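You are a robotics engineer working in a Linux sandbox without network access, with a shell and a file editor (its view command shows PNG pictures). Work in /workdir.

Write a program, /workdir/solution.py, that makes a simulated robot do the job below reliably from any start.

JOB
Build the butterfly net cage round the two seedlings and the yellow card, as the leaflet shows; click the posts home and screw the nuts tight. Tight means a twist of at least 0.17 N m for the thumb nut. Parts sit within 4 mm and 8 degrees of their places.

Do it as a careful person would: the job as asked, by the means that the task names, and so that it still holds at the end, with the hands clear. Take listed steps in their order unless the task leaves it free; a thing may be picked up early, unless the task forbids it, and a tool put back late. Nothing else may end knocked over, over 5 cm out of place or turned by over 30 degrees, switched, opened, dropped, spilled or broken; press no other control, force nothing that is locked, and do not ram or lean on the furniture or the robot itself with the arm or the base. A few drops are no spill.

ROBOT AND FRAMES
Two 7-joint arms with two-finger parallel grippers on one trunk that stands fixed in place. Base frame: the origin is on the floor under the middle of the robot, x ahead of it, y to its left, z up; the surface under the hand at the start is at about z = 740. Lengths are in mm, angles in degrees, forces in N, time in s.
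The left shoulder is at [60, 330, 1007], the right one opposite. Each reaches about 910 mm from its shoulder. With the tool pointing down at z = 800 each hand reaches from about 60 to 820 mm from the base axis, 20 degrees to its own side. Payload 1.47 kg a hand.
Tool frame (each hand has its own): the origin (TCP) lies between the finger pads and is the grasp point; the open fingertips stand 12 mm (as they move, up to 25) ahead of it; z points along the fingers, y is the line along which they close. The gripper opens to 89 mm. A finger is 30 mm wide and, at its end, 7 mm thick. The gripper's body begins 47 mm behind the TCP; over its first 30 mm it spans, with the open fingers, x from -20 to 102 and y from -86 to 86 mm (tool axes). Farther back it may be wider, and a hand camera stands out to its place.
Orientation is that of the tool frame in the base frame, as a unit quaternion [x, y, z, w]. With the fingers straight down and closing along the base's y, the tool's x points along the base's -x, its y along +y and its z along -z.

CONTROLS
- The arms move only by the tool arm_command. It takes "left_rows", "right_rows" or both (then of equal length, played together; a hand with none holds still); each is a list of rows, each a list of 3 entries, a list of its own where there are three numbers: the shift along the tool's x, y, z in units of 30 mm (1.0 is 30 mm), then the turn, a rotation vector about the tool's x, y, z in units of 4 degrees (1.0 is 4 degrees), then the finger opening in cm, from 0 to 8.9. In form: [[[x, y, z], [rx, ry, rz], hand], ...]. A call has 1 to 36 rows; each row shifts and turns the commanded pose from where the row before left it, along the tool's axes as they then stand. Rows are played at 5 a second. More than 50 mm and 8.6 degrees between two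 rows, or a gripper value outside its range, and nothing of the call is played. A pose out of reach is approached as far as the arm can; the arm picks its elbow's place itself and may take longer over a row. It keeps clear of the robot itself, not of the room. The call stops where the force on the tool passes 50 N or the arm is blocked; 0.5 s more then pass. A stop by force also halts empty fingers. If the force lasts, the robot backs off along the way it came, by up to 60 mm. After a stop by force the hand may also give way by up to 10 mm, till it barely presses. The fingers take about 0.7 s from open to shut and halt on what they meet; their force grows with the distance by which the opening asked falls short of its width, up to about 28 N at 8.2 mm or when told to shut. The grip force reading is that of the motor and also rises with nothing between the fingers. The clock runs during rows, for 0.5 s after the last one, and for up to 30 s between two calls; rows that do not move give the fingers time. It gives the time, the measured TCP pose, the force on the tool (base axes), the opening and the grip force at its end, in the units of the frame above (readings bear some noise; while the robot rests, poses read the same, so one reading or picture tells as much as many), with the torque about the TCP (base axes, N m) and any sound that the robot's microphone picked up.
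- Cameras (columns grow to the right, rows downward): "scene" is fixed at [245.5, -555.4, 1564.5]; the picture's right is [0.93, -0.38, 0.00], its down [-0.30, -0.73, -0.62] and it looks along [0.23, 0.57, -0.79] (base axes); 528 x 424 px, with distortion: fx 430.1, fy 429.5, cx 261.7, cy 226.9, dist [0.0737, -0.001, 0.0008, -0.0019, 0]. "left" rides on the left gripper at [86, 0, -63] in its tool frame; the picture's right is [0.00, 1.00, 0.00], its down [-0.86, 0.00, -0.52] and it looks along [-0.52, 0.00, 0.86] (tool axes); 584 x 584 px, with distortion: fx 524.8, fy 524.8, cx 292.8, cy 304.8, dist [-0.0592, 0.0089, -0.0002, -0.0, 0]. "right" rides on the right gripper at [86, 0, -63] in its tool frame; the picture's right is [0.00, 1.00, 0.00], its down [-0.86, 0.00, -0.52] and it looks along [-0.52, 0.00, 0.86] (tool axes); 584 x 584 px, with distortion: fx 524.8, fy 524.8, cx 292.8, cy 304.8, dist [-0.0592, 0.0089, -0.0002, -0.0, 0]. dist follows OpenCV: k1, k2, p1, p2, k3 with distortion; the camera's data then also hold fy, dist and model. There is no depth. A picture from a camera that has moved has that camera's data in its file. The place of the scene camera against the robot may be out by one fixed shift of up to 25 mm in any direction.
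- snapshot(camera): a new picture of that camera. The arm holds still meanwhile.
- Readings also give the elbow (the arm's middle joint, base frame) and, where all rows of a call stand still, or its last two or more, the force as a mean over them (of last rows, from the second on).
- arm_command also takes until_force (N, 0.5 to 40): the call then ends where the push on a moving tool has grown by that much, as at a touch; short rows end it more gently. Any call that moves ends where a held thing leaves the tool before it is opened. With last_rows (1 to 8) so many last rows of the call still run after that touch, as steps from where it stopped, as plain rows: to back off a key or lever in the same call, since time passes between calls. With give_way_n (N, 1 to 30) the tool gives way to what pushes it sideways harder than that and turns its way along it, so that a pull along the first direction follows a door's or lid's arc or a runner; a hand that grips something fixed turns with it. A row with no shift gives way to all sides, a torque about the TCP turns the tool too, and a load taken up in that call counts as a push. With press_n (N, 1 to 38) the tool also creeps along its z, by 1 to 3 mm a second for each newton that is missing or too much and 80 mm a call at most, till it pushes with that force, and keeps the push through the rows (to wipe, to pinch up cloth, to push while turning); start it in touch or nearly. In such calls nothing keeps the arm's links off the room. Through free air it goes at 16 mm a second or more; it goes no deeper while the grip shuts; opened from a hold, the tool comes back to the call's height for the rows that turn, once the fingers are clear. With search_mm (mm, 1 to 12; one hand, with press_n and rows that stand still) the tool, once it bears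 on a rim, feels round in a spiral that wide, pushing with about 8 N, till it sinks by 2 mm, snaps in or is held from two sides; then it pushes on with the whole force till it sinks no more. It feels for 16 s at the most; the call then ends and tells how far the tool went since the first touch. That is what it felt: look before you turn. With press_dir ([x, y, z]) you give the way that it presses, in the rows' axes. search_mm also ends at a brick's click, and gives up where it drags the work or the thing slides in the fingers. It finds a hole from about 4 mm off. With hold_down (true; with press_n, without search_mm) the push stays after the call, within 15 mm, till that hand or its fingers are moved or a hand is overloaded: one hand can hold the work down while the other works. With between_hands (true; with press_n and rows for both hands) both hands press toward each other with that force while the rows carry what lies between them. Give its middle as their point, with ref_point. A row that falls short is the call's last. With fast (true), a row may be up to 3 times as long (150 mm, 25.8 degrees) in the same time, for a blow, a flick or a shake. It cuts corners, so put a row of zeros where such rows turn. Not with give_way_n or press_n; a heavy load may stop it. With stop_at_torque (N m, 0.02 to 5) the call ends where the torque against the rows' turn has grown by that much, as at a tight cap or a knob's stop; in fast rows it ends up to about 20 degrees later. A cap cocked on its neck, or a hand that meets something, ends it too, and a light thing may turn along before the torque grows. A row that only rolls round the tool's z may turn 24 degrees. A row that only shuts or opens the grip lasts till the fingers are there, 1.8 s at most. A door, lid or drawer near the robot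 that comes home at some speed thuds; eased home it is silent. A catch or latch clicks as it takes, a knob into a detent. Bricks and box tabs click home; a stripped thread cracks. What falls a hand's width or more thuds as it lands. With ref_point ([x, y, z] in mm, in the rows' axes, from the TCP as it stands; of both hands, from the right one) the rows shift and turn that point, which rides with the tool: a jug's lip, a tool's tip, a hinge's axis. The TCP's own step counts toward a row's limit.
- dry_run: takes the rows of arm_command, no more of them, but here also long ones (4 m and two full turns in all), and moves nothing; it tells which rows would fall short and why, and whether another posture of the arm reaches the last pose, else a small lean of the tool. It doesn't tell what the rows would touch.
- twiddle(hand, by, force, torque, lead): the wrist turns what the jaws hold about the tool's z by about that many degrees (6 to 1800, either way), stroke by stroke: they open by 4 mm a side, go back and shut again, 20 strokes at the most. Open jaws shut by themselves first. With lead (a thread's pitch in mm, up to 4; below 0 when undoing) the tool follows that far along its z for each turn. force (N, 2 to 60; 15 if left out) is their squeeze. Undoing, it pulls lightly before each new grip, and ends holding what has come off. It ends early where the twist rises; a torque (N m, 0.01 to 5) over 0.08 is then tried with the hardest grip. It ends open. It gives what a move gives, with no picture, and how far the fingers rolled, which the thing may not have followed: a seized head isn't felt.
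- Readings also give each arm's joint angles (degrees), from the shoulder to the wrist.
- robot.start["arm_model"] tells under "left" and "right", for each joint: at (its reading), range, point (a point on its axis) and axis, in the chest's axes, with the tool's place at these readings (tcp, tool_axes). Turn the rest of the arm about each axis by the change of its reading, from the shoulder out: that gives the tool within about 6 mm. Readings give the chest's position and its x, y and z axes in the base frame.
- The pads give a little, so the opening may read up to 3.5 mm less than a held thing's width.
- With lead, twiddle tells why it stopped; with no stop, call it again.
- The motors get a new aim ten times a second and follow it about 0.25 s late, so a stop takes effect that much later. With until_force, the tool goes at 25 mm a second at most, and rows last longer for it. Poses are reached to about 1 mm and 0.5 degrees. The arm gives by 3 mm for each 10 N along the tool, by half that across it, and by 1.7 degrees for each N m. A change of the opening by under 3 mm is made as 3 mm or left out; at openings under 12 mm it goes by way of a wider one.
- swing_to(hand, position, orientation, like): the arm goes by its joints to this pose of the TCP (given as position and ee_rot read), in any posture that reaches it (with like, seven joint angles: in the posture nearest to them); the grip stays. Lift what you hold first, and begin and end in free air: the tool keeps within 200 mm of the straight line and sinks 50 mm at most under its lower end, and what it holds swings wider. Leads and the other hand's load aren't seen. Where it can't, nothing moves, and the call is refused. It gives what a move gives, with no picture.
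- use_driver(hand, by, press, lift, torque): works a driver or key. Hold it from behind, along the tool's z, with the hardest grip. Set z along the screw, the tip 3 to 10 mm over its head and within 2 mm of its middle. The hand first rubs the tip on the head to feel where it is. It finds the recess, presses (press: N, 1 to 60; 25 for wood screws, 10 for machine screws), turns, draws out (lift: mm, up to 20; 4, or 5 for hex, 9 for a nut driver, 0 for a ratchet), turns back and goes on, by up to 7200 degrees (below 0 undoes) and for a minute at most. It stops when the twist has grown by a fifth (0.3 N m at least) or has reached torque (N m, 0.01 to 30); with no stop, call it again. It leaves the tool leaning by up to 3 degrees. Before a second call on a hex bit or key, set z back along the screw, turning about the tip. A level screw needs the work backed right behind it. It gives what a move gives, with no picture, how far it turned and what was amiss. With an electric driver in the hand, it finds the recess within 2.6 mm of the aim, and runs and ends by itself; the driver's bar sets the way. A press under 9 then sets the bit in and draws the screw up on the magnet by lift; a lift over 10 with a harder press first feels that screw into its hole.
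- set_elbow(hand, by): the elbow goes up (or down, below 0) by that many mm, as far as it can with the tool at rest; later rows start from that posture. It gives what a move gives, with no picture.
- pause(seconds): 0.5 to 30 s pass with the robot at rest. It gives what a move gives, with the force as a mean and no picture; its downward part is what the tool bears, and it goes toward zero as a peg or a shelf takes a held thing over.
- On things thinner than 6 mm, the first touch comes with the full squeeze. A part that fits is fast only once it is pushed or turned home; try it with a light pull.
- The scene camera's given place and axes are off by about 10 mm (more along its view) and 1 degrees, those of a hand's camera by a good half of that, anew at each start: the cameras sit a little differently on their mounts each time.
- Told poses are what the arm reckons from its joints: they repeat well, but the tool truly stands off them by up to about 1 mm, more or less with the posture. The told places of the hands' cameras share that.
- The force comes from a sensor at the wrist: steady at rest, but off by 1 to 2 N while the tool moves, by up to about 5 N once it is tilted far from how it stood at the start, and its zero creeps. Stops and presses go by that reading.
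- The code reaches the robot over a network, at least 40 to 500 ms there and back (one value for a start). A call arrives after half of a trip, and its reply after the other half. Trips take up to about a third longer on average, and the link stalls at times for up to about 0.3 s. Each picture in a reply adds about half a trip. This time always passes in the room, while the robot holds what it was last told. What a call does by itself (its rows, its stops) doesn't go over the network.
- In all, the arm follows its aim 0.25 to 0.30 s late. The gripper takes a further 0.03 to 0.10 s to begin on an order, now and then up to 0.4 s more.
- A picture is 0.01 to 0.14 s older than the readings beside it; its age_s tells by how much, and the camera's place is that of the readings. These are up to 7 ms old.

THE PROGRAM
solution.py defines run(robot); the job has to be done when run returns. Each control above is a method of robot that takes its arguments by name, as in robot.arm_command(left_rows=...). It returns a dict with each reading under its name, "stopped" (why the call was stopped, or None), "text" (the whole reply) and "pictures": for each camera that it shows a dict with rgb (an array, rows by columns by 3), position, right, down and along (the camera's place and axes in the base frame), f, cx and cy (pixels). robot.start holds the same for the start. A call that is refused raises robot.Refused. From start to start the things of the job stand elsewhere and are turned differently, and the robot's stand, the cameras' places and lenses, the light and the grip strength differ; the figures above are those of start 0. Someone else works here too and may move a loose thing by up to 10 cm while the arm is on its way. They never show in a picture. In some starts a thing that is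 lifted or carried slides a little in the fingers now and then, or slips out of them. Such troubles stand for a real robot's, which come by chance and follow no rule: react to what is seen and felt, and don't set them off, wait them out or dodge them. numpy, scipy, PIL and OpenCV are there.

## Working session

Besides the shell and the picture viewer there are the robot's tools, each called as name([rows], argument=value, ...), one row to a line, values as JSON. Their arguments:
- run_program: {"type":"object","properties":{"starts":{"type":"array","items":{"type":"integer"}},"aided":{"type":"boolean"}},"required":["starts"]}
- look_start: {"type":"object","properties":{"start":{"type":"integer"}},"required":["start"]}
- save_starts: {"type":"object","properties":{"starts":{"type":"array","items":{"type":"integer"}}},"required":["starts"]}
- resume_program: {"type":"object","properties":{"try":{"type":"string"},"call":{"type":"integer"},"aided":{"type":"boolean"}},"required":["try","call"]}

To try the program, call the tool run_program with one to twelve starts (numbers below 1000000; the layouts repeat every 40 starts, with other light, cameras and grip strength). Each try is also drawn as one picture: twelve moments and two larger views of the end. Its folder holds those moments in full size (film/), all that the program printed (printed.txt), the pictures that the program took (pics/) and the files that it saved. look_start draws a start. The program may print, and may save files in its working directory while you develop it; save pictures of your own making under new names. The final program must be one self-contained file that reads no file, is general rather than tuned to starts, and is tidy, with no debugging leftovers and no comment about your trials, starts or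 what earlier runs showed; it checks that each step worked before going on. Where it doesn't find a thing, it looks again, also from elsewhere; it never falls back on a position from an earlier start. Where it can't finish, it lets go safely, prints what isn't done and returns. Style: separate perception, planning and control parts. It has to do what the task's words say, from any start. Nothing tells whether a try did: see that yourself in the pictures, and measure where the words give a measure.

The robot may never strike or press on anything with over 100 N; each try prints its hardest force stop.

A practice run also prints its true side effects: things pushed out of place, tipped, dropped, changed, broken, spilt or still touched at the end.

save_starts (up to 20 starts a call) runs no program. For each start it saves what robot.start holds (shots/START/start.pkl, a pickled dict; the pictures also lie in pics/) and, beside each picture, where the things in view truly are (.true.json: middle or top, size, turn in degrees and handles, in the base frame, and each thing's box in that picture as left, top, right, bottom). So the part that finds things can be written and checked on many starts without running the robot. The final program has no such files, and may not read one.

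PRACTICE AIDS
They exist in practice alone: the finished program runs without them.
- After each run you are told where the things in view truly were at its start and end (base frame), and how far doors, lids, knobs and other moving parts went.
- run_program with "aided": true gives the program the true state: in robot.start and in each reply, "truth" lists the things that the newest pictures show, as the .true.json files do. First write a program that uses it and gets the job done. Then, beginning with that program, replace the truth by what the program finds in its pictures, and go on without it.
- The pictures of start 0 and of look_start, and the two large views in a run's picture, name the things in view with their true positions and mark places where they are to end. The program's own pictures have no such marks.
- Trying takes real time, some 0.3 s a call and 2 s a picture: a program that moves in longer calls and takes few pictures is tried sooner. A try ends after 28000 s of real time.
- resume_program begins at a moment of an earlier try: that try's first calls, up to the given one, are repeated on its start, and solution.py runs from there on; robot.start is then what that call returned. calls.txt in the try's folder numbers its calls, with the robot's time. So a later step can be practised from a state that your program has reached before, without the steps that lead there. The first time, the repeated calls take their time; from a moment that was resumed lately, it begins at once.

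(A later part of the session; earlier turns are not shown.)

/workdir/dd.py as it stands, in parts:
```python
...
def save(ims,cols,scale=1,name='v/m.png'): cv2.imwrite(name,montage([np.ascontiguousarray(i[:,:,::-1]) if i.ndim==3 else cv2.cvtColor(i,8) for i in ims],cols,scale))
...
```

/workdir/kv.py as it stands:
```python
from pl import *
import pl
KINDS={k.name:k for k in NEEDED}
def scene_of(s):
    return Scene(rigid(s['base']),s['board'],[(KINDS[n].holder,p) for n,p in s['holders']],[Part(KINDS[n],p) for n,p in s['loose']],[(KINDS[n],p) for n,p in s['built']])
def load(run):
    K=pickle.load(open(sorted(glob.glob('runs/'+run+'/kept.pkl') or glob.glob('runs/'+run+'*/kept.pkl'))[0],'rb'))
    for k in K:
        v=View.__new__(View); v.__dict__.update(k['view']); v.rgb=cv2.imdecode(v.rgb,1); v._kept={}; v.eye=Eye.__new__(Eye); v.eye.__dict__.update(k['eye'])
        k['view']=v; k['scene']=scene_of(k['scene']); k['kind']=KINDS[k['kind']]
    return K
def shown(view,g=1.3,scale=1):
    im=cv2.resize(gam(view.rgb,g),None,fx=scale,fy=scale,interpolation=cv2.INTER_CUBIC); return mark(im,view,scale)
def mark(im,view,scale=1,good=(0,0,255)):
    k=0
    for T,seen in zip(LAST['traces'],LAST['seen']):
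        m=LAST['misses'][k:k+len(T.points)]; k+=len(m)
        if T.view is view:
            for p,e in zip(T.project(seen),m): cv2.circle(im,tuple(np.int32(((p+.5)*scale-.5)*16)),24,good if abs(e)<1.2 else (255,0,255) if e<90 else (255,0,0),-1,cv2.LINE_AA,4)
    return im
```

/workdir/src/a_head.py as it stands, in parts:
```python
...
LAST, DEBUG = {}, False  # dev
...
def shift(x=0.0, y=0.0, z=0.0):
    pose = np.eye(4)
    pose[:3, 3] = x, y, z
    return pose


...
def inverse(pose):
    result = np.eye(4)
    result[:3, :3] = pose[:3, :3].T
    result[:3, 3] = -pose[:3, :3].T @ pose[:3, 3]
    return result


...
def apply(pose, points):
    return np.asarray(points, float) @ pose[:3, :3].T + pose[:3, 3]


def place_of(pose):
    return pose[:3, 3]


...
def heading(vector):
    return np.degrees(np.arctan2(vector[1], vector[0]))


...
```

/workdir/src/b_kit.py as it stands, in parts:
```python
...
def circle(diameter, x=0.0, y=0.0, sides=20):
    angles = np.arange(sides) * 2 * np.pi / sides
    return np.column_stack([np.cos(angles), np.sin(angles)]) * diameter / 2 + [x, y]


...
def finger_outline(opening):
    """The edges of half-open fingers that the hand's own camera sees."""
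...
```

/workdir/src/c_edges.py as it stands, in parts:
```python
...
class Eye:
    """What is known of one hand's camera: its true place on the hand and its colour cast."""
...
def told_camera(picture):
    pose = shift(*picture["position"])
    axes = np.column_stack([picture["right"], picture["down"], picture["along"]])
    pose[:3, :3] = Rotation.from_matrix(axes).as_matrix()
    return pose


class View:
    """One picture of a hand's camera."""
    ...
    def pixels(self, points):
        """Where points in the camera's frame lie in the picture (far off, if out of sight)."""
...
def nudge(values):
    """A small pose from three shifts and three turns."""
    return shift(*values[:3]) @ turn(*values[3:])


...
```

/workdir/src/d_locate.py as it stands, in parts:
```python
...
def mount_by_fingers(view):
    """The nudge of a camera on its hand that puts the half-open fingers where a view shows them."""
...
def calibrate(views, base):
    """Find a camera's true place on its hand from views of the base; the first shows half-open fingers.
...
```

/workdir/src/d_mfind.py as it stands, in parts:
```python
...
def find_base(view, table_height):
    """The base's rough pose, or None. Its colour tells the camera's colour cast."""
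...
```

run_program(starts=[100,101,102,103,104,105,106,107,108,109], aided=true)

```text
start 100: the program ran to its end; ended at 1638 s after 1095 calls; force stops 0; side effects: none; picture: runs/034_start100/film.png
truly, at the start (base frame, mm): yellow pest card middle [589.0, -285.0, 789.0], turned -90.0 degrees; cauliflower seedling middle [539.0, 270.0, 794.0], turned -90.0 degrees; cauliflower seedling middle [452.0, 458.0, 794.0], turned 34.0 degrees; long net panel middle [729.0, -190.0, 799.0], turned -90.0 degrees; long net panel middle [674.0, -190.0, 799.0], turned -90.0 degrees; short net panel middle [619.0, -155.0, 799.0], turned -90.0 degrees; short net panel middle [564.0, -155.0, 799.0], turned -90.0 degrees; net roof middle [679.0, 355.0, 771.0], turned -90.0 degrees; corner post middle [479.0, -90.0, 814.0], turned -90.0 degrees; corner post middle [479.0, -155.0, 814.0], turned -90.0 degrees; corner post middle [479.0, -220.0, 814.0], turned -90.0 degrees; corner post middle [479.0, -285.0, 814.0], turned -90.0 degrees; thumb nut middle [492.0, 362.0, 757.0], turned -25.0 degrees; thumb nut middle [431.0, 310.0, 757.0], turned 57.0 degrees; thumb nut middle [479.0, 193.0, 757.0], turned -103.0 degrees; thumb nut middle [559.0, 501.0, 757.0], turned -29.0 degrees
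truly, at the end (base frame, mm): yellow pest card middle [614.0, 81.0, 794.0], turned 179.0 degrees; cauliflower seedling middle [613.0, 32.0, 799.0], turned -153.0 degrees; long net panel middle [553.0, 82.0, 817.0], turned -91.0 degrees; short net panel middle [611.0, -14.0, 817.0], turned 179.0 degrees; net roof middle [614.0, 81.0, 881.0], turned -91.0 degrees; corner post middle [671.0, -16.0, 820.0], turned -91.0 degrees; corner post middle [552.0, -13.0, 820.0], turned -91.0 degrees; thumb nut middle [671.0, -16.0, 880.0], turned -16.0 degrees; thumb nut middle [552.0, -13.0, 880.0], turned 95.0 degrees
The cage is built.

start 101: the program ran to its end; ended at 1640 s after 1059 calls; force stops 0; side effects: none; picture: runs/034_start101/film.png
truly, at the start (base frame, mm): yellow pest card middle [489.0, -285.0, 789.0], turned -90.0 degrees; cauliflower seedling middle [432.0, 239.0, 794.0], turned -75.0 degrees; cauliflower seedling middle [451.0, 384.0, 794.0], turned 17.0 degrees; long net panel middle [629.0, -190.0, 799.0], turned -90.0 degrees; long net panel middle [574.0, -190.0, 799.0], turned -90.0 degrees; short net panel middle [519.0, -155.0, 799.0], turned -90.0 degrees; short net panel middle [464.0, -155.0, 799.0], turned -90.0 degrees; net roof middle [579.0, 355.0, 771.0], turned -90.0 degrees; corner post middle [379.0, -90.0, 814.0], turned -90.0 degrees; corner post middle [379.0, -155.0, 814.0], turned -90.0 degrees; corner post middle [379.0, -220.0, 814.0], turned -90.0 degrees; corner post middle [379.0, -285.0, 814.0], turned -90.0 degrees; thumb nut middle [321.0, 340.0, 757.0], turned 109.0 degrees; thumb nut middle [469.0, 487.0, 757.0], turned 127.0 degrees; thumb nut middle [323.0, 209.0, 757.0], turned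 -150.0 degrees; thumb nut middle [397.0, 304.0, 757.0], turned 62.0 degrees
truly, at the end (base frame, mm): yellow pest card middle [509.0, 78.0, 794.0], turned 178.0 degrees; cauliflower seedling middle [508.0, 34.0, 799.0], turned -126.0 degrees; cauliflower seedling middle [512.0, 129.0, 799.0], turned 59.0 degrees; long net panel middle [448.0, 83.0, 817.0], turned -92.0 degrees; long net panel middle [568.0, 80.0, 817.0], turned -92.0 degrees; short net panel middle [513.0, 176.0, 817.0], turned -2.0 degrees; short net panel middle [505.0, -14.0, 817.0], turned -2.0 degrees; net roof middle [509.0, 81.0, 881.0], turned -92.0 degrees; corner post middle [453.0, 178.0, 820.0], turned -92.0 degrees; corner post middle [445.0, -12.0, 820.0], turned -92.0 degrees; corner post middle [573.0, 174.0, 820.0], turned -3.0 degrees; corner post middle [565.0, -16.0, 820.0], turned -92.0 degrees; thumb nut middle [565.0, -16.0, 880.0], turned 30.0 degrees; thumb nut middle [573.0, 174.0, 880.0], turned 98.0 degrees; thumb nut middle [453.0, 178.0, 879.0], turned -172.0 degrees; thumb nut middle [445.0, -12.0, 880.0], turned -44.0 degrees
The cage is built.

start 102: the program ran to its end; ended at 1636 s after 1038 calls; force stops 2, the hardest at 50 N; side effects: none; picture: runs/034_start102/film.png
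truly, at the start (base frame, mm): yellow pest card middle [489.0, -435.0, 789.0], turned -90.0 degrees; cauliflower seedling middle [446.0, 106.0, 794.0], turned 78.0 degrees; cauliflower seedling middle [353.0, -87.0, 794.0], turned -12.0 degrees; long net panel middle [629.0, -340.0, 799.0], turned -90.0 degrees; long net panel middle [574.0, -340.0, 799.0], turned -90.0 degrees; short net panel middle [519.0, -305.0, 799.0], turned -90.0 degrees; short net panel middle [464.0, -305.0, 799.0], turned -90.0 degrees; net roof middle [579.0, 205.0, 771.0], turned -90.0 degrees; corner post middle [379.0, -240.0, 814.0], turned -90.0 degrees; corner post middle [379.0, -305.0, 814.0], turned -90.0 degrees; corner post middle [379.0, -370.0, 814.0], turned -90.0 degrees; corner post middle [379.0, -435.0, 814.0], turned -90.0 degrees; thumb nut middle [408.0, 216.0, 757.0], turned -156.0 degrees; thumb nut middle [381.0, 38.0, 757.0], turned 156.0 degrees; cage base middle [514.0, -70.0, 759.0], turned -90.0 degrees; cage board middle [494.0, -70.0, 756.0], turned -90.0 degrees
truly, at the end (base frame, mm): yellow pest card middle [515.0, -69.0, 794.0], turned -1.0 degrees; cauliflower seedling middle [516.0, -17.0, 799.0], turned 91.0 degrees; cauliflower seedling middle [515.0, -112.0, 799.0], turned -16.0 degrees; long net panel middle [455.0, -64.0, 817.0], turned 89.0 degrees; long net panel middle [574.0, -66.0, 818.0], turned 89.0 degrees; short net panel middle [513.0, -160.0, 818.0], turned 179.0 degrees; short net panel middle [517.0, 30.0, 817.0], turned 179.0 degrees; net roof middle [515.0, -66.0, 881.0], turned -91.0 degrees; corner post middle [577.0, 28.0, 820.0], turned -1.0 degrees; corner post middle [453.0, -160.0, 820.0], turned -91.0 degrees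; corner post middle [457.0, 30.0, 820.0], turned 89.0 degrees; corner post middle [573.0, -162.0, 820.0], turned -1.0 degrees; thumb nut middle [577.0, 28.0, 880.0], turned 179.0 degrees; thumb nut middle [573.0, -162.0, 880.0], turned -58.0 degrees; thumb nut middle [453.0, -160.0, 879.0], turned 87.0 degrees; thumb nut middle [457.0, 30.0, 879.0], turned 140.0 degrees
The cage is built.

start 103: the program ran to its end; ended at 1770 s after 1156 calls; force stops 1, the hardest at 50 N; side effects: none; picture: runs/034_start103/film.png
truly, at the start (base frame, mm): yellow pest card middle [639.0, -385.0, 789.0], turned -90.0 degrees; cauliflower seedling middle [589.0, 170.0, 794.0], turned -90.0 degrees; cauliflower seedling middle [568.0, 281.0, 794.0], turned -175.0 degrees; long net panel middle [779.0, -290.0, 799.0], turned -90.0 degrees; long net panel middle [724.0, -290.0, 799.0], turned -90.0 degrees; short net panel middle [669.0, -255.0, 799.0], turned -90.0 degrees; short net panel middle [614.0, -255.0, 799.0], turned -90.0 degrees; net roof middle [729.0, 255.0, 771.0], turned -90.0 degrees; corner post middle [529.0, -190.0, 814.0], turned -90.0 degrees; corner post middle [529.0, -255.0, 814.0], turned -90.0 degrees; corner post middle [529.0, -320.0, 814.0], turned -90.0 degrees; corner post middle [529.0, -385.0, 814.0], turned -90.0 degrees; thumb nut middle [508.0, 50.0, 757.0], turned 42.0 degrees; thumb nut middle [487.0, 373.0, 757.0], turned -89.0 degrees; thumb nut middle [455.0, 122.0, 747.0], turned 102.0 degrees; thumb nut middle [487.0, 251.0, 757.0], turned 21.0 degrees
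truly, at the end (base frame, mm): yellow pest card middle [668.0, -19.0, 794.0], turned -2.0 degrees; cauliflower seedling middle [672.0, 27.0, 799.0], turned -17.0 degrees; cauliflower seedling middle [667.0, -65.0, 799.0], turned 109.0 degrees; long net panel middle [609.0, -18.0, 817.0], turned 88.0 degrees; long net panel middle [729.0, -21.0, 817.0], turned -92.0 degrees; short net panel middle [666.0, -114.0, 817.0], turned 179.0 degrees; short net panel middle [673.0, 76.0, 817.0], turned 178.0 degrees; net roof middle [669.0, -19.0, 881.0], turned -92.0 degrees; corner post middle [732.0, 74.0, 820.0], turned -2.0 degrees; corner post middle [725.0, -116.0, 820.0], turned 178.0 degrees; corner post middle [605.0, -112.0, 820.0], turned -92.0 degrees; corner post middle [612.0, 78.0, 820.0], turned 88.0 degrees; thumb nut middle [612.0, 78.0, 880.0], turned 16.0 degrees; thumb nut middle [732.0, 74.0, 880.0], turned -123.0 degrees; thumb nut middle [605.0, -112.0, 879.0], turned -29.0 degrees; thumb nut middle [725.0, -116.0, 880.0], turned -87.0 degrees
The cage is built.

start 104: the program ran to its end; ended at 83 s after 64 calls; force stops 0; side effects: none; picture: runs/034_start104/film.png
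truly, at the start (base frame, mm): yellow pest card middle [539.0, -285.0, 789.0], turned -90.0 degrees; cauliflower seedling middle [489.0, 270.0, 794.0], turned -90.0 degrees; cauliflower seedling middle [382.0, 395.0, 794.0], turned 176.0 degrees; long net panel middle [679.0, -190.0, 799.0], turned -90.0 degrees; long net panel middle [624.0, -190.0, 799.0], turned -90.0 degrees; short net panel middle [569.0, -155.0, 799.0], turned -90.0 degrees; short net panel middle [514.0, -155.0, 799.0], turned -90.0 degrees; net roof middle [629.0, 355.0, 771.0], turned -90.0 degrees; corner post middle [429.0, -90.0, 814.0], turned -90.0 degrees; corner post middle [429.0, -155.0, 814.0], turned -90.0 degrees; corner post middle [429.0, -220.0, 814.0], turned -90.0 degrees; corner post middle [429.0, -285.0, 814.0], turned -90.0 degrees; thumb nut middle [371.0, 60.0, 757.0], turned 10.0 degrees; thumb nut middle [388.0, 163.0, 757.0], turned -14.0 degrees; thumb nut middle [415.0, 507.0, 757.0], turned -151.0 degrees; thumb nut middle [488.0, 471.0, 757.0], turned -179.0 degrees
truly, at the end (base frame, mm): yellow pest card middle [539.0, -285.0, 789.0], turned -90.0 degrees; cauliflower seedling middle [489.0, 270.0, 794.0], turned -90.0 degrees; long net panel middle [679.0, -190.0, 799.0], turned -90.0 degrees; long net panel middle [624.0, -190.0, 799.0], turned -90.0 degrees; short net panel middle [569.0, -155.0, 799.0], turned -90.0 degrees; net roof middle [629.0, 355.0, 771.0], turned -90.0 degrees; corner post middle [429.0, -220.0, 814.0], turned -90.0 degrees; corner post middle [429.0, -285.0, 814.0], turned -90.0 degrees; thumb nut middle [371.0, 60.0, 757.0], turned 10.0 degrees; thumb nut middle [388.0, 163.0, 757.0], turned -14.0 degrees
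Giving up: the right camera does not find the base.
Not done: 1 x yellow card, 2 x seedling, 4 x corner post, 2 x short panel, 2 x long panel, 1 x roof, 4 x thumb nut.

start 105: the program ran to its end; ended at 1820 s after 1117 calls; force stops 1, the hardest at 58 N; side effects: none; picture: runs/034_start105/film.png
truly, at the start (base frame, mm): yellow pest card middle [589.0, -335.0, 789.0], turned -90.0 degrees; cauliflower seedling middle [539.0, 220.0, 794.0], turned -90.0 degrees; cauliflower seedling middle [529.0, 440.0, 794.0], turned 7.0 degrees; long net panel middle [729.0, -240.0, 799.0], turned -90.0 degrees; long net panel middle [674.0, -240.0, 799.0], turned -90.0 degrees; short net panel middle [619.0, -205.0, 799.0], turned -90.0 degrees; short net panel middle [564.0, -205.0, 799.0], turned -90.0 degrees; net roof middle [679.0, 305.0, 771.0], turned -90.0 degrees; corner post middle [479.0, -140.0, 814.0], turned -90.0 degrees; corner post middle [479.0, -205.0, 814.0], turned -90.0 degrees; corner post middle [479.0, -270.0, 814.0], turned -90.0 degrees; corner post middle [479.0, -335.0, 814.0], turned -90.0 degrees; thumb nut middle [555.0, 337.0, 757.0], turned 91.0 degrees; thumb nut middle [410.0, 224.0, 751.0], turned -107.0 degrees; thumb nut middle [568.0, 275.0, 757.0], turned 75.0 degrees; thumb nut middle [442.0, 354.0, 757.0], turned 87.0 degrees
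truly, at the end (base frame, mm): yellow pest card middle [627.0, 29.0, 794.0], turned -2.0 degrees; cauliflower seedling middle [630.0, 76.0, 799.0], turned -17.0 degrees; cauliflower seedling middle [625.0, -19.0, 799.0], turned -71.0 degrees; long net panel middle [567.0, 31.0, 817.0], turned -93.0 degrees; long net panel middle [687.0, 27.0, 817.0], turned -93.0 degrees; short net panel middle [631.0, 124.0, 817.0], turned 178.0 degrees; short net panel middle [622.0, -66.0, 818.0], turned 178.0 degrees; net roof middle [628.0, 29.0, 881.0], turned -92.0 degrees; corner post middle [690.0, 121.0, 820.0], turned -2.0 degrees; corner post middle [562.0, -64.0, 820.0], turned -92.0 degrees; corner post middle [571.0, 126.0, 820.0], turned -2.0 degrees; thumb nut middle [690.0, 121.0, 880.0], turned 78.0 degrees; thumb nut middle [682.0, -69.0, 880.0], turned 56.0 degrees; thumb nut middle [571.0, 126.0, 879.0], turned 72.0 degrees; thumb nut middle [562.0, -64.0, 880.0], turned -35.0 degrees
Trying again: the left arm did not get there: stopped in row 14 (left hand): the arm was blocked (arm near the robot's body); the commanded pose is now the measured one.
The cage is built.

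start 106: the program ran to its end; ended at 304 s after 206 calls; force stops 0; side effects: none; picture: runs/034_start106/film.png
truly, at the start (base frame, mm): yellow pest card middle [439.0, -335.0, 789.0], turned -90.0 degrees; cauliflower seedling middle [389.0, 220.0, 794.0], turned -90.0 degrees; cauliflower seedling middle [389.0, 310.0, 794.0], turned -50.0 degrees; long net panel middle [579.0, -240.0, 799.0], turned -90.0 degrees; long net panel middle [524.0, -240.0, 799.0], turned -90.0 degrees; short net panel middle [469.0, -205.0, 799.0], turned -90.0 degrees; short net panel middle [414.0, -205.0, 799.0], turned -90.0 degrees; net roof middle [529.0, 305.0, 771.0], turned -90.0 degrees; corner post middle [329.0, -140.0, 814.0], turned -90.0 degrees; corner post middle [329.0, -205.0, 814.0], turned -90.0 degrees; corner post middle [329.0, -270.0, 814.0], turned -90.0 degrees; corner post middle [329.0, -335.0, 814.0], turned -90.0 degrees; thumb nut middle [329.0, 486.0, 752.0], turned -175.0 degrees; thumb nut middle [307.0, -7.0, 757.0], turned 41.0 degrees; thumb nut middle [299.0, 147.0, 757.0], turned -99.0 degrees; thumb nut middle [276.0, 381.0, 757.0], turned 93.0 degrees
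truly, at the end (base frame, mm): yellow pest card middle [465.0, 31.0, 794.0], turned 0.0 degrees; cauliflower seedling middle [464.0, -17.0, 799.0], turned -105.0 degrees; cauliflower seedling middle [465.0, 78.0, 799.0], turned -36.0 degrees; long net panel middle [579.0, -240.0, 799.0], turned -90.0 degrees; long net panel middle [524.0, -240.0, 799.0], turned -90.0 degrees; short net panel middle [469.0, -205.0, 799.0], turned -90.0 degrees; short net panel middle [414.0, -205.0, 799.0], turned -90.0 degrees; net roof middle [529.0, 305.0, 771.0], turned -90.0 degrees; corner post middle [329.0, -140.0, 814.0], turned -90.0 degrees; corner post middle [329.0, -205.0, 814.0], turned -90.0 degrees; corner post middle [329.0, -270.0, 814.0], turned -90.0 degrees; corner post middle [329.0, -335.0, 814.0], turned -90.0 degrees; thumb nut middle [329.0, 486.0, 752.0], turned -175.0 degrees; thumb nut middle [307.0, -7.0, 757.0], turned 41.0 degrees; thumb nut middle [299.0, 147.0, 757.0], turned -99.0 degrees; thumb nut middle [276.0, 381.0, 757.0], turned 93.0 degrees
Trying again: no thumb nut can be got at.
Trying again: no thumb nut can be got at.
Trying again: no thumb nut can be got at.
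Trying again: no thumb nut can be got at.
Giving up: a step does not succeed.
Not done: 4 x corner post, 2 x short panel, 2 x long panel, 1 x roof, 4 x thumb nut.

start 107: the program ran to its end; ended at 149 s after 108 calls; force stops 0; side effects: none; picture: runs/034_start107/film.png
truly, at the start (base frame, mm): yellow pest card middle [539.0, -285.0, 789.0], turned -90.0 degrees; cauliflower seedling middle [514.0, 247.0, 794.0], turned 89.0 degrees; cauliflower seedling middle [442.0, 555.0, 763.0], turned 32.0 degrees; long net panel middle [679.0, -190.0, 799.0], turned -90.0 degrees; long net panel middle [624.0, -190.0, 799.0], turned -90.0 degrees; short net panel middle [569.0, -155.0, 799.0], turned -90.0 degrees; short net panel middle [514.0, -155.0, 799.0], turned -90.0 degrees; net roof middle [629.0, 355.0, 771.0], turned -90.0 degrees; corner post middle [429.0, -90.0, 814.0], turned -90.0 degrees; corner post middle [429.0, -155.0, 814.0], turned -90.0 degrees; corner post middle [429.0, -220.0, 814.0], turned -90.0 degrees; corner post middle [429.0, -285.0, 814.0], turned -90.0 degrees; thumb nut middle [385.0, 229.0, 757.0], turned -2.0 degrees; thumb nut middle [388.0, 178.0, 757.0], turned 174.0 degrees; thumb nut middle [405.0, 430.0, 757.0], turned -150.0 degrees; thumb nut middle [406.0, 525.0, 752.0], turned 150.0 degrees
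truly, at the end (base frame, mm): cauliflower seedling middle [514.0, 247.0, 794.0], turned 89.0 degrees; cauliflower seedling middle [442.0, 555.0, 763.0], turned 32.0 degrees; long net panel middle [679.0, -190.0, 799.0], turned -90.0 degrees; long net panel middle [624.0, -190.0, 799.0], turned -90.0 degrees; short net panel middle [569.0, -155.0, 799.0], turned -90.0 degrees; short net panel middle [514.0, -155.0, 799.0], turned -90.0 degrees; net roof middle [629.0, 355.0, 771.0], turned -90.0 degrees; corner post middle [429.0, -90.0, 814.0], turned -90.0 degrees; corner post middle [429.0, -155.0, 814.0], turned -90.0 degrees; corner post middle [429.0, -220.0, 814.0], turned -90.0 degrees; corner post middle [429.0, -285.0, 814.0], turned -90.0 degrees; thumb nut middle [385.0, 229.0, 757.0], turned -2.0 degrees; thumb nut middle [388.0, 178.0, 757.0], turned 174.0 degrees; thumb nut middle [405.0, 430.0, 757.0], turned -150.0 degrees; thumb nut middle [406.0, 525.0, 752.0], turned 150.0 degrees
Giving up: the left camera does not find the base.
Not done: 1 x yellow card, 2 x seedling, 4 x corner post, 2 x short panel, 2 x long panel, 1 x roof, 4 x thumb nut.

start 108: the program ran to its end; ended at 76 s after 64 calls; force stops 0; side effects: none; picture: runs/034_start108/film.png
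truly, at the start (base frame, mm): yellow pest card middle [439.0, -285.0, 789.0], turned -90.0 degrees; cauliflower seedling middle [389.0, 270.0, 794.0], turned -90.0 degrees; cauliflower seedling middle [313.0, 287.0, 794.0], turned -117.0 degrees; long net panel middle [579.0, -190.0, 799.0], turned -90.0 degrees; long net panel middle [524.0, -190.0, 799.0], turned -90.0 degrees; short net panel middle [469.0, -155.0, 799.0], turned -90.0 degrees; short net panel middle [414.0, -155.0, 799.0], turned -90.0 degrees; net roof middle [529.0, 355.0, 771.0], turned -90.0 degrees; corner post middle [329.0, -90.0, 814.0], turned -90.0 degrees; corner post middle [329.0, -155.0, 814.0], turned -90.0 degrees; corner post middle [329.0, -220.0, 814.0], turned -90.0 degrees; corner post middle [329.0, -285.0, 814.0], turned -90.0 degrees; thumb nut middle [259.0, 381.0, 750.0], turned -111.0 degrees; thumb nut middle [291.0, 124.0, 757.0], turned -165.0 degrees; thumb nut middle [259.0, 201.0, 750.0], turned -62.0 degrees; thumb nut middle [343.0, 488.0, 757.0], turned 35.0 degrees
truly, at the end (base frame, mm): yellow pest card middle [439.0, -285.0, 789.0], turned -90.0 degrees; cauliflower seedling middle [389.0, 270.0, 794.0], turned -90.0 degrees; cauliflower seedling middle [313.0, 287.0, 794.0], turned -117.0 degrees; long net panel middle [579.0, -190.0, 799.0], turned -90.0 degrees; long net panel middle [524.0, -190.0, 799.0], turned -90.0 degrees; short net panel middle [469.0, -155.0, 799.0], turned -90.0 degrees; short net panel middle [414.0, -155.0, 799.0], turned -90.0 degrees; net roof middle [529.0, 355.0, 771.0], turned -90.0 degrees; corner post middle [329.0, -90.0, 814.0], turned -90.0 degrees; corner post middle [329.0, -155.0, 814.0], turned -90.0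 degrees; corner post middle [329.0, -220.0, 814.0], turned -90.0 degrees; corner post middle [329.0, -285.0, 814.0], turned -90.0 degrees; thumb nut middle [259.0, 381.0, 750.0], turned -111.0 degrees; thumb nut middle [291.0, 124.0, 757.0], turned -165.0 degrees; thumb nut middle [259.0, 201.0, 750.0], turned -62.0 degrees; thumb nut middle [343.0, 488.0, 757.0], turned 35.0 degrees
Giving up: the right camera does not find the base.
Not done: 1 x yellow card, 2 x seedling, 4 x corner post, 2 x short panel, 2 x long panel, 1 x roof, 4 x thumb nut.

start 109: the program ran to its end; ended at 98 s after 64 calls; force stops 0; side effects: none; picture: runs/034_start109/film.png
truly, at the start (base frame, mm): yellow pest card middle [489.0, -385.0, 789.0], turned -90.0 degrees; cauliflower seedling middle [439.0, 170.0, 794.0], turned -90.0 degrees; cauliflower seedling middle [335.0, 465.0, 764.0], turned -3.0 degrees; long net panel middle [629.0, -290.0, 799.0], turned -90.0 degrees; long net panel middle [574.0, -290.0, 799.0], turned -90.0 degrees; short net panel middle [519.0, -255.0, 799.0], turned -90.0 degrees; short net panel middle [464.0, -255.0, 799.0], turned -90.0 degrees; net roof middle [579.0, 255.0, 771.0], turned -90.0 degrees; corner post middle [379.0, -190.0, 814.0], turned -90.0 degrees; corner post middle [379.0, -255.0, 814.0], turned -90.0 degrees; corner post middle [379.0, -320.0, 814.0], turned -90.0 degrees; corner post middle [379.0, -385.0, 814.0], turned -90.0 degrees; thumb nut middle [322.0, 171.0, 757.0], turned -80.0 degrees; thumb nut middle [333.0, 49.0, 757.0], turned 94.0 degrees; thumb nut middle [461.0, 382.0, 757.0], turned 55.0 degrees; thumb nut middle [332.0, 296.0, 757.0], turned -107.0 degrees
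truly, at the end (base frame, mm): yellow pest card middle [489.0, -385.0, 789.0], turned -90.0 degrees; cauliflower seedling middle [439.0, 170.0, 794.0], turned -90.0 degrees; cauliflower seedling middle [335.0, 465.0, 764.0], turned -3.0 degrees; long net panel middle [629.0, -290.0, 799.0], turned -90.0 degrees; long net panel middle [574.0, -290.0, 799.0], turned -90.0 degrees; short net panel middle [519.0, -255.0, 799.0], turned -90.0 degrees; short net panel middle [464.0, -255.0, 799.0], turned -90.0 degrees; net roof middle [579.0, 255.0, 771.0], turned -90.0 degrees; corner post middle [379.0, -190.0, 814.0], turned -90.0 degrees; corner post middle [379.0, -255.0, 814.0], turned -90.0 degrees; corner post middle [379.0, -320.0, 814.0], turned -90.0 degrees; corner post middle [379.0, -385.0, 814.0], turned -90.0 degrees; thumb nut middle [322.0, 171.0, 757.0], turned -80.0 degrees; thumb nut middle [333.0, 49.0, 757.0], turned 94.0 degrees; thumb nut middle [461.0, 382.0, 757.0], turned 55.0 degrees; thumb nut middle [332.0, 296.0, 757.0], turned -107.0 degrees
Giving up: the right camera does not find the base.
Not done: 1 x yellow card, 2 x seedling, 4 x corner post, 2 x short panel, 2 x long panel, 1 x roof, 4 x thumb nut.
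```

```bash
cd /workdir; for s in 104 107 108 109; do echo "== $s"; cut -c1-170 runs/034_start$s/log.txt | head -14; done; echo == 106; tail -22 runs/034_start106/log.txt | cut -c1-170
```

```text
== 104
#1 t4 swung [-18.7 -33.8  -1.  117.1  -0.6  96.7   0.5]
#2 t8 swung [-24.2 -30.1  -3.2 114.6  -1.7  95.4  -7.1]
#24 t30 calibrated right 0.93 0.21 [580.2  83.1 768.4] [-2.6 11.9  0.8]
#47 t54 calibrated right 0.93 0.19 [579.8  83.2 767.5] [-3.8 11.   1.3]
== 107
#1 t4 swung [-18.4 -33.8  -1.1 117.   -0.7  96.7   0.7]
#2 t8 swung [-23.8 -29.7  -3.6 114.2  -1.6  95.7  -6.9]
#24 t35 calibrated right 1.00 0.88 [563.8  80.3 767.7] [-1.1 -1.  -7.7]
#63 t84 calibrated left 0.99 0.23 [569.4  78.  767.4] [ 1.2  8.6 -0. ]
#86 t112 calibrated left 0.96 0.29 [579.4  76.  769.3] [ 3.2 10.8 -0.8]
== 108
#1 t4 swung [-18.2 -33.6  -1.4 116.8  -0.7  96.9   0.5]
#2 t7 swung [-24.8 -30.1  -2.9 114.6  -1.5  95.4  -7.2]
#24 t28 calibrated right 0.97 0.29 [468.3  81.3 782.8] [-5.5  4.3 10.2]
#47 t51 calibrated right 0.97 0.29 [464.8  84.8 776.7] [-5.5  4.7  9.9]
== 109
#1 t4 swung [-18.4 -34.   -1.2 117.3  -0.7  96.5   0.6]
#2 t7 swung [-24.6 -30.1  -3.1 114.6  -1.3  95.3  -7.5]
#24 t35 calibrated right 0.92 0.18 [515.1 -15.  770. ] [6.5 8.1 8.4]
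#47 t66 calibrated right 0.96 0.26 [510.8  -7.3 767.1] [7.8 8.1 9.1]
== 106
#140 t201 gripped 48.80 [0.3 0.  0.5] [-0.2  0.1  0.5] [ -2.  -5.  21. 154.   3.  30. -29.]
#145 t208 held [0.68 0.45/28] [ 0.3 -0.   0.2] [-0.  -0.7  0. ] 48.80
#145 t208 cage [0.92 0.82/107] [-0.7  0.4 -0.6] 0.09
#150 t217 lowered 0.72 [-0.1  0.2  0.4] [-0.4 -0.6  0.7]
#158 t225 cage [0.99 0.96/199] [-0.1 -0.2  0.1] -0.01
#158 t225 seated seedling [0.77 0.64/23] [ 0.  -0.   0.4] [-0.1  0.1  0. ]
#160 t234 take seedling right -0.00 [389.1 309.9 798.9] -120.00 [ 6.9 -4.   0. ]
#166 t246 examined seedling [0.76 0.63/27] [-0.  -0.6  0. ] [0. 0. 0.]
#180 t266 gripped 49.20 [-0.2  0.4 -0.2] [-0.2 -0.7 -0.6] [ 43.  62.  37.  61. -38.  60.  19.]
#185 t272 held [0.87 0.78/27] [ 0.1 -0.   1.1] [-0.  -0.3  0. ] 49.20
#185 t272 cage [1.00 0.96/122] [ 1.1 -1.   0.4] -0.13
#193 t284 lowered 0.07 [0.  0.3 0.2] [-0.1  0.7  0.1]
#201 t293 cage [0.99 0.97/242] [ 0.4 -0.1 -0.1] -0.03
#201 t293 seated seedling [0.72 0.62/20] [ 0.5  0.  -0. ] [-0.   0.3 -0. ]
#203 t300    dry left hand would fall short: row 20, 21, 22, 23, 24, 25, 26 (row 20: the arm would meet the robot's body; short by 6.0 mm and 3.0 degrees; no clear pos
#203 t300 MISHAP no thumb nut can be got at
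#204 t300    dry left hand would fall short: row 20, 21, 22, 23, 24, 25, 26 (row 20: the arm would meet the robot's body; short by 6.0 mm and 3.0 degrees; no clear pos
#204 t300 MISHAP no thumb nut can be got at
#205 t300    dry left hand would fall short: row 20, 21, 22, 23, 24, 25, 26 (row 20: the arm would meet the robot's body; short by 6.0 mm and 3.0 degrees; no clear pos
#205 t300 MISHAP no thumb nut can be got at
#206 t300    dry left hand would fall short: row 20, 21, 22, 23, 24, 25, 26 (row 20: the arm would meet the robot's body; short by 6.0 mm and 3.0 degrees; no clear pos
#206 t300 MISHAP no thumb nut can be got at
```

```bash
cd /workdir; python3 sm.py 034_start100 034_start101 034_start102 034_start103 034_start105 | cut -c1-220
```

```text
== 034_start100
#86 card R c0.6 l0: lo0.9
#134 seedling L c0.0 l0: lo0.4
#174 seedling L c-0.2 l0: lo0.3 seat(0.54 0.39/15|-0.3 -0.3 0.)
#215 post L c-0.1 l0: lo1.2 pu-4.8
#256 post R c0.2 l8: lo1.5 pu0.1
#295 post R c0.5 l8: lo1.5 pu-1.6
#336 post R c0.2 l0: lo1.8 pu-4.7
#372 panel L c1.3 l8: lo16.4
#416 panel R c1.1 l0: lo13.5
#449 panel R c1.9 l38: lo0.6
#489 panel R c0.6 l8: lo0.5
#529 roof L c0.0 l0: lo2.0
#563 nut L c-0.2 l0: lo3.4 pr3.4 tighten(left 144 -126.53 [-0. -0. 0.]) tight(True 0.23)
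#678 nut L c-0.0 l8: lo9.8 se4.4 pr4.4 tighten(right 108 -91.14 [ 8. -0.2 0. ]) tight(True 0.24)
#849 nut L c0.1 l0: lo3.0 pr2.5 tighten(left 144 -126.91 [-0. -0. 0.]) tight(True 0.24)
#972 nut L c0.2 l0: lo4.3 pr4.2 tighten(left 144 -145.04 [-0. -0. 0.]) tight(True 0.22)
== 034_start101
#86 card R c0.4 l0: lo0.4
#124 seedling L c-0.2 l0: held(0.24|-3.3 0.2 -3.1|0. 0.1 -0.) lo12.2 se1.4 seat(0.60 0.54/18|0.7 -0.9 0.3)
#161 seedling L c0.1 l0: lo0.4
#190 post L c-0.1 l0: lo9.8 se-0.4 pu-3.2
#236 post R c-0.1 l0: held(1.00|-2.4 -0.1 0.3|-0. 1.6 -0.) lo10.4 se1.0 pu-4.6
#282 post R c-0.0 l0: lo-1.2 pu-6.8
#325 post L c-0.1 l0: held(1.00|0.3 2.1 0.1|1.3 -0.1 0.) lo0.8 pu-4.5
#360 panel L c1.0 l0: lo13.6
#395 panel L c0.9 l0: lo13.0
#431 panel R c0.6 l8: lo0.4
#475 panel R c0.4 l0: held(0.44|0.2 -0.3 0.8|-0.2 0. 0.3) lo0.1
#516 roof L c0.0 l0: lo1.8
#556 nut L c-0.3 l0: lo9.7 se3.2 pr3.2 tighten(left 144 -143.28 [-0. -0. 0.]) tight(True 0.22)
#677 nut L c-0.2 l0: lo9.5 se3.6 pr3.5 tighten(left 144 -125.98 [-0. -0. 0.]) tight(True 0.25)
#821 nut L c-0.1 l0: held(0.78|-3.5 -0.1 -1.|-0. 1.7 0.) lo8.4 se2.2 tighten(right 144 -72.71 [-0. -0. 0.]) tight(True 0.22)
#937 nut R c-0.2 l0: cage(0.59 0.54/33|0.4 2.4 0.9) lo7.5 se-2.6 cage(0.84 0.68/156|-0.7 -3. -0.8) tighten(right 144 -55.39 [-0. -0. 0.]) tight(True 0.25)
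== 034_start102
#86 card R c0.3 l0: lo0.1
#119 seedling R c-0.2 l0: lo0.0
#154 seedling L c-0.2 l0: lo0.4 seat(0.61 0.37/16|0.2 -0.7 -0.2)
#191 post L c-0.1 l0: lo1.4 pu-4.3
#232 post R c0.1 l0: lo1.3 pu-4.4
#269 post R c0.2 l0: held(1.00|-0. 0.8 -3.1|0.1 -0. 0.) lo1.0 pu-8.0
#308 post L c0.1 l8: lo1.7 pu0.4
#355 panel R c1.3 l0: lo13.1
#392 panel R c1.2 l0: held(0.93|-0.5 -0.1 -4.6|0. 0.5 -0.) lo14.5
#431 panel R c0.5 l0: held(0.67|-2.2 0.1 -0.8|0.2 1.1 0.2) lo1.7
#466 panel R c0.5 l0: lo-0.8
#511 roof L c0.0 l0: lo1.6
#541 nut R c-0.3 l0: lo9.2 se2.6 tighten(right 144 -72.06 [-0. 0. 0.]) tight(True 0.25)
#667 nut R c-0.2 l0: lo3.3 pr3.3 tighten(right 144 -90.35 [-0. 0. 0.]) tight(True 0.23)
#789 nut R c0.1 l8: cage(0.59 0.47/29|0.2 0.8 -0.1) lo8.4 se-0.6 tighten(left 144 -143.13 [-0. 0. 0.]) tight(True 0.25)
#918 nut L c0.8 l8: lo4.6 pr4.5 tighten(left 144 -161.53 [-0. 0. 0.]) tight(True 0.27)
== 034_start103
#86 card R c0.4 l0: lo13.5 se0.5
#129 seedling L c0.1 l0: lo0.2
#166 seedling L c0.3 l15: lo0.4
#205 post L c0.2 l8: lo1.4 pu0.1
#238 post R c0.4 l8: lo1.7 pu0.0
#278 post R c0.2 l0: held(1.00|0.1 0.7 -2.7|-0. -0.1 -0.) lo1.4 pu-7.8
#311 post R c0.2 l0: lo0.4 pu-4.5
#347 panel R c2.0 l22: held(0.85|8.1 -0.1 -0.3|0.1 -3.8 -0.2) lo15.6
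#385 panel R c1.2 l0: lo12.8
#420 panel R c2.6 l38: lo0.8
#461 panel R c2.6 l3: lo1.4
#498 roof L c0.6 l8: lo1.2
#537 nut L c0.3 l8: lo9.6 se3.7 pr3.7 tighten(left 108 -144.32 [ 8.7 -12.2 0. ]) tight(True 0.29)
#700 nut R c0.1 l8: lo9.4 se3.5 pr3.4 tighten(right 108 -108.87 [ 7.6 -2.6 0. ]) tight(True 0.26)
#901 nut R c0.1 l8: lo2.5 tighten(left 144 -126.98 [-0. -0. 0.]) tight(True 0.23)
#1038 nut L c0.8 l8: lo2.8 tighten(right 144 -91.93 [-0. -0. 0.]) tight(True 0.25)
== 034_start105
#86 card R c0.4 l0: held(0.93|-0.3 -0. -0.4|-0. 2.8 0.) lo-0.0
#127 seedling L c-0.2 l0: held(0.81|0.3 0.1 0.5|0. -2.8 0.) lo1.1 seat(0.59 0.35/16|-0.1 0.2 1.3)
#162 seedling L c0.1 l0: lo0.1 seat(0.60 0.32/18|-0.4 -0.7 0.2)
#200 nut L c2.2 l58: !!the left arm did not get there: stopped in row 14 (left hand): the arm
#217 nut L c2.2 l58: !!left [ 88. -19. -72. 173. -153. 51. 154.] 0 lo0.4
#256 post R c0.1 l0: lo1.4 pu-4.0
#300 post L c-0.1 l0: lo9.6 se0.3 pu-4.4
#343 post L c0.4 l15: lo1.4 pu0.0
#377 post R c-0.1 l0: lo1.1 pu-4.4 cage(0.87 0.68/259|3.9 3. -0.1)
#417 panel R c1.1 l0: lo13.3
#450 panel R c2.0 l22: cage(0.75 0.61/157|0.2 3.3 -0.2) lo99.4 se96.6 lo96.3 held(0.97|5.6 -0.1 -2.5|-0. -4. 0.) lo16.8
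#499 panel R c1.6 l38: lo-0.0
#539 panel R c0.5 l0: lo-0.3
#580 roof L c0.0 l0: lo2.3
#617 nut R c0.1 l0: lo9.8 se3.0 pr3.0 tighten(right 144 -88.98 [-0. 0. 0.]) tight(True 0.25)
#738 nut L c-0.2 l0: lo9.8 se3.0 pr3.0 tighten(left 144 -124.92 [-0. 0. 0.]) tight(True 0.24)
#854 nut L c-0.1 l0: lo8.4 se2.4 cage(0.92 0.89/176|4.9 -7. 0.5) tighten(left 144 -146.41 [-0. 0. 0.]) tight(True 0.28)
#986 nut L c0.1 l0: lo8.7 se-0.1 tighten(left 144 -128.11 [-0. 0. 0.]) tight(True 0.23)
```

```bash
cd /workdir; cat t24.py; echo ------; cat t25.py; ls runs/034_start104/pics runs/034_start107/pics | tr '\n' ' '; cat runs/034_start104/pics/$(ls runs/034_start104/pics | grep json | sed -n 5p)
```

```text
from kv import *
import time
import json
def cal_views(run,side):
    K=load(run) ; eyes=K[-1]['eyes'] if K else None
    fs=[f for f in sorted(glob.glob('runs/%s/pics/*_%s.png'%(run,side))) if '/000_' not in f][:4]
    e=Eye.__new__(Eye); e.__dict__.update(eyes[side]); true=e.mount; e.mount=e.told_mount; V=[]
    for f,o in zip(fs,(88.8,88.8,45,0)):
        j=json.load(open(f[:-4]+'.json')); j['rgb']=cv2.imread(f)[:,:,::-1].copy()
        V.append(View(j,e,place_of(told_camera(j)@inverse(e.told_mount)),o))
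    return V,true
if __name__=='__main__':
  for run,side in (('024_start90','right'),('024_start41','left'),('024_start51','left'),('024_start90','left')):
    V,true=cal_views(run,side); b=find_base(V[0],740.); t=time.time()
    m,b2,s=calibrate(V[1:],b); print(run,side,place_of(b),'->',place_of(b2),round(s,2),place_of(inverse(V[0].eye.told_mount)@m),turn_of(inverse(V[0].eye.told_mount)@m),time.time()-t)
    b3=b.copy(); b3[2,3]=768
    m,b2,s=calibrate(V[1:],b3); print('   ',place_of(b2),round(s,2),place_of(inverse(V[0].eye.told_mount)@m),turn_of(inverse(V[0].eye.told_mount)@m))
    for i in range(2):
        m,b2,s=calibrate(V[1:],b2); print('   again',place_of(b2),round(s,2),place_of(inverse(V[0].eye.told_mount)@m),turn_of(inverse(V[0].eye.told_mount)@m))
------
from t24 import *
for r in sorted(glob.glob('runs/02[1-9]*')):
  for side in ('right','left'):
    try: V,true=cal_views(r[5:],side)
    except Exception as e: print(r,'x'); continue
    b=find_base(V[0],740.)
    if b is None: print(r,side,'nobase'); continue
    t=time.time(); m,b2,s=calibrate([V[2],V[1],V[3]],b); told=inverse(V[0].eye.told_mount)
    print(r[5:],side,place_of(b2),s,np.array(LAST["shares"]),place_of(told@m),place_of(inverse(true)@m),round(time.time()-t,1))
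runs/034_start104/pics: 000_left.json 000_left.png 000_right.json 000_right.png 000_scene.json 000_scene.png 009_right.json 009_right.png 014_right.json 014_right.png 022_right.json 022_right.png 029_right.json 029_right.png 036_right.json 036_right.png 042_right.json 042_right.png 049_right.json 049_right.png 056_right.json 056_right.png 063_right.json 063_right.png 069_right.json 069_right.png 075_right.json 075_right.png  runs/034_start107/pics: 000_left.json 000_left.png 000_right.json 000_right.png 000_scene.json 000_scene.png 009_right.json 009_right.png 015_right.json 015_right.png 022_right.json 022_right.png 029_right.json 029_right.png 037_right.json 037_right.png 043_right.json 043_right.png 049_right.json 049_right.png 056_left.json 056_left.png 062_left.json 062_left.png 069_left.json 069_left.png 076_left.json 076_left.png 083_left.json 083_left.png 089_left.json 089_left.png 096_left.json 096_left.png 103_left.json 103_left.png 110_left.json 110_left.png 116_left.json 116_left.png 122_left.json 122_left.png 127_left.json 127_left.png {"position": [581.6, 85.8, 1200.9], "right": [0.6281, -0.7781, -0.0], "down": [-0.7781, -0.6281, -0.0038], "along": [0.003, 0.0023, -1.0], "f": 524.8, "cx": 292.8, "cy": 304.8, "fy": 524.8, "dist": [-0.0592, 0.0089, -0.0002, -0.0, 0], "model": "radial", "age_s": 0.094}
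```

```bash
cd /workdir; cat > t29.py <<'E'
from kv import *
import json,time
def cal_views(run,side,first=0):
    fs=[f for f in sorted(glob.glob('runs/%s/pics/*_%s.png'%(run,side))) if '/000_' not in f][first:first+4]
    mount=shift(86,0,-63); mount[:3,:3]=Rotation.from_matrix(np.column_stack([[0,1,0],[-.857,0,-.515],[-.515,0,.857]])).as_matrix()
    e=Eye.__new__(Eye); e.told_mount=e.mount=mount; e.white=np.array([190.,150,96]); V=[]
    for f,o in zip(fs,(88.8,88.8,45,0)):
        j=json.load(open(f[:-4]+'.json')); j['rgb']=cv2.imread(f)[:,:,::-1].copy()
        V.append(View(j,e,place_of(told_camera(j)@inverse(mount)),o))
    return V
if __name__=='__main__':
    K=load('034_start100'); print(K[-1]['eyes']['right']['told_mount'].round(3))
    ims=[]
    for run,side in (('034_start104','right'),('034_start107','left'),('034_start108','right'),('034_start109','right')):
        V=cal_views(run,side); b=find_base(V[0],740.); print(run,place_of(b),heading(b[:3,0])); ims.append(shown(V[0]))
        m=mount_by_fingers(V[2]); print('  fingers',m)
        im=gam(V[2].rgb,1.6).copy(); o=finger_outline(45)
        for p in V[2].pixels(apply(inverse(V[2].eye.told_mount@nudge(m)),o.edges[:,0])): cv2.circle(im,tuple(np.int32(p)),1,(255,0,255),-1)
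        ims.append(im)
        mm,b2,s=calibrate([V[2],V[1],V[3]],b); print('  ',place_of(b2),s,LAST['shares'])
    save(ims,4,.8)
E
python3 t29.py
```

```text
[[ -0.    -0.85  -0.52  85.8 ]
 [  1.    -0.    -0.     0.3 ]
 [  0.    -0.52   0.85 -62.5 ]
 [  0.     0.     0.     1.  ]]
034_start104 [581.39  84.62 770.51] 89.89003125259735
  fingers [-1.54  9.4   0.57  0.    0.   -0.23]
   [579.4   83.29 768.26] False (np.float64(0.9305555555555556), np.float64(0.21764705882352942))
034_start107 [576.72  74.35 768.47] 90.20859122408292
  fingers [ 1.38  8.34 -0.28  0.    0.    0.06]
   [569.73  78.08 767.99] False (np.float64(0.9861111111111112), np.float64(0.22950819672131148))
034_start108 [473.9   69.87 774.5 ] 90.2106988686098
  fingers [-7.92  3.47 11.62  0.    0.    0.19]
   [468.48  81.29 782.76] False (np.float64(0.9705882352941176), np.float64(0.3037249283667622))
034_start109 [520.49  -6.61 778.04] 90.57163856969518
  fingers [5.57 8.08 7.8  0.   0.   0.47]
   [514.73 -20.42 768.18] True (np.float64(0.9027777777777778), np.float64(0.9050847457627119))
```

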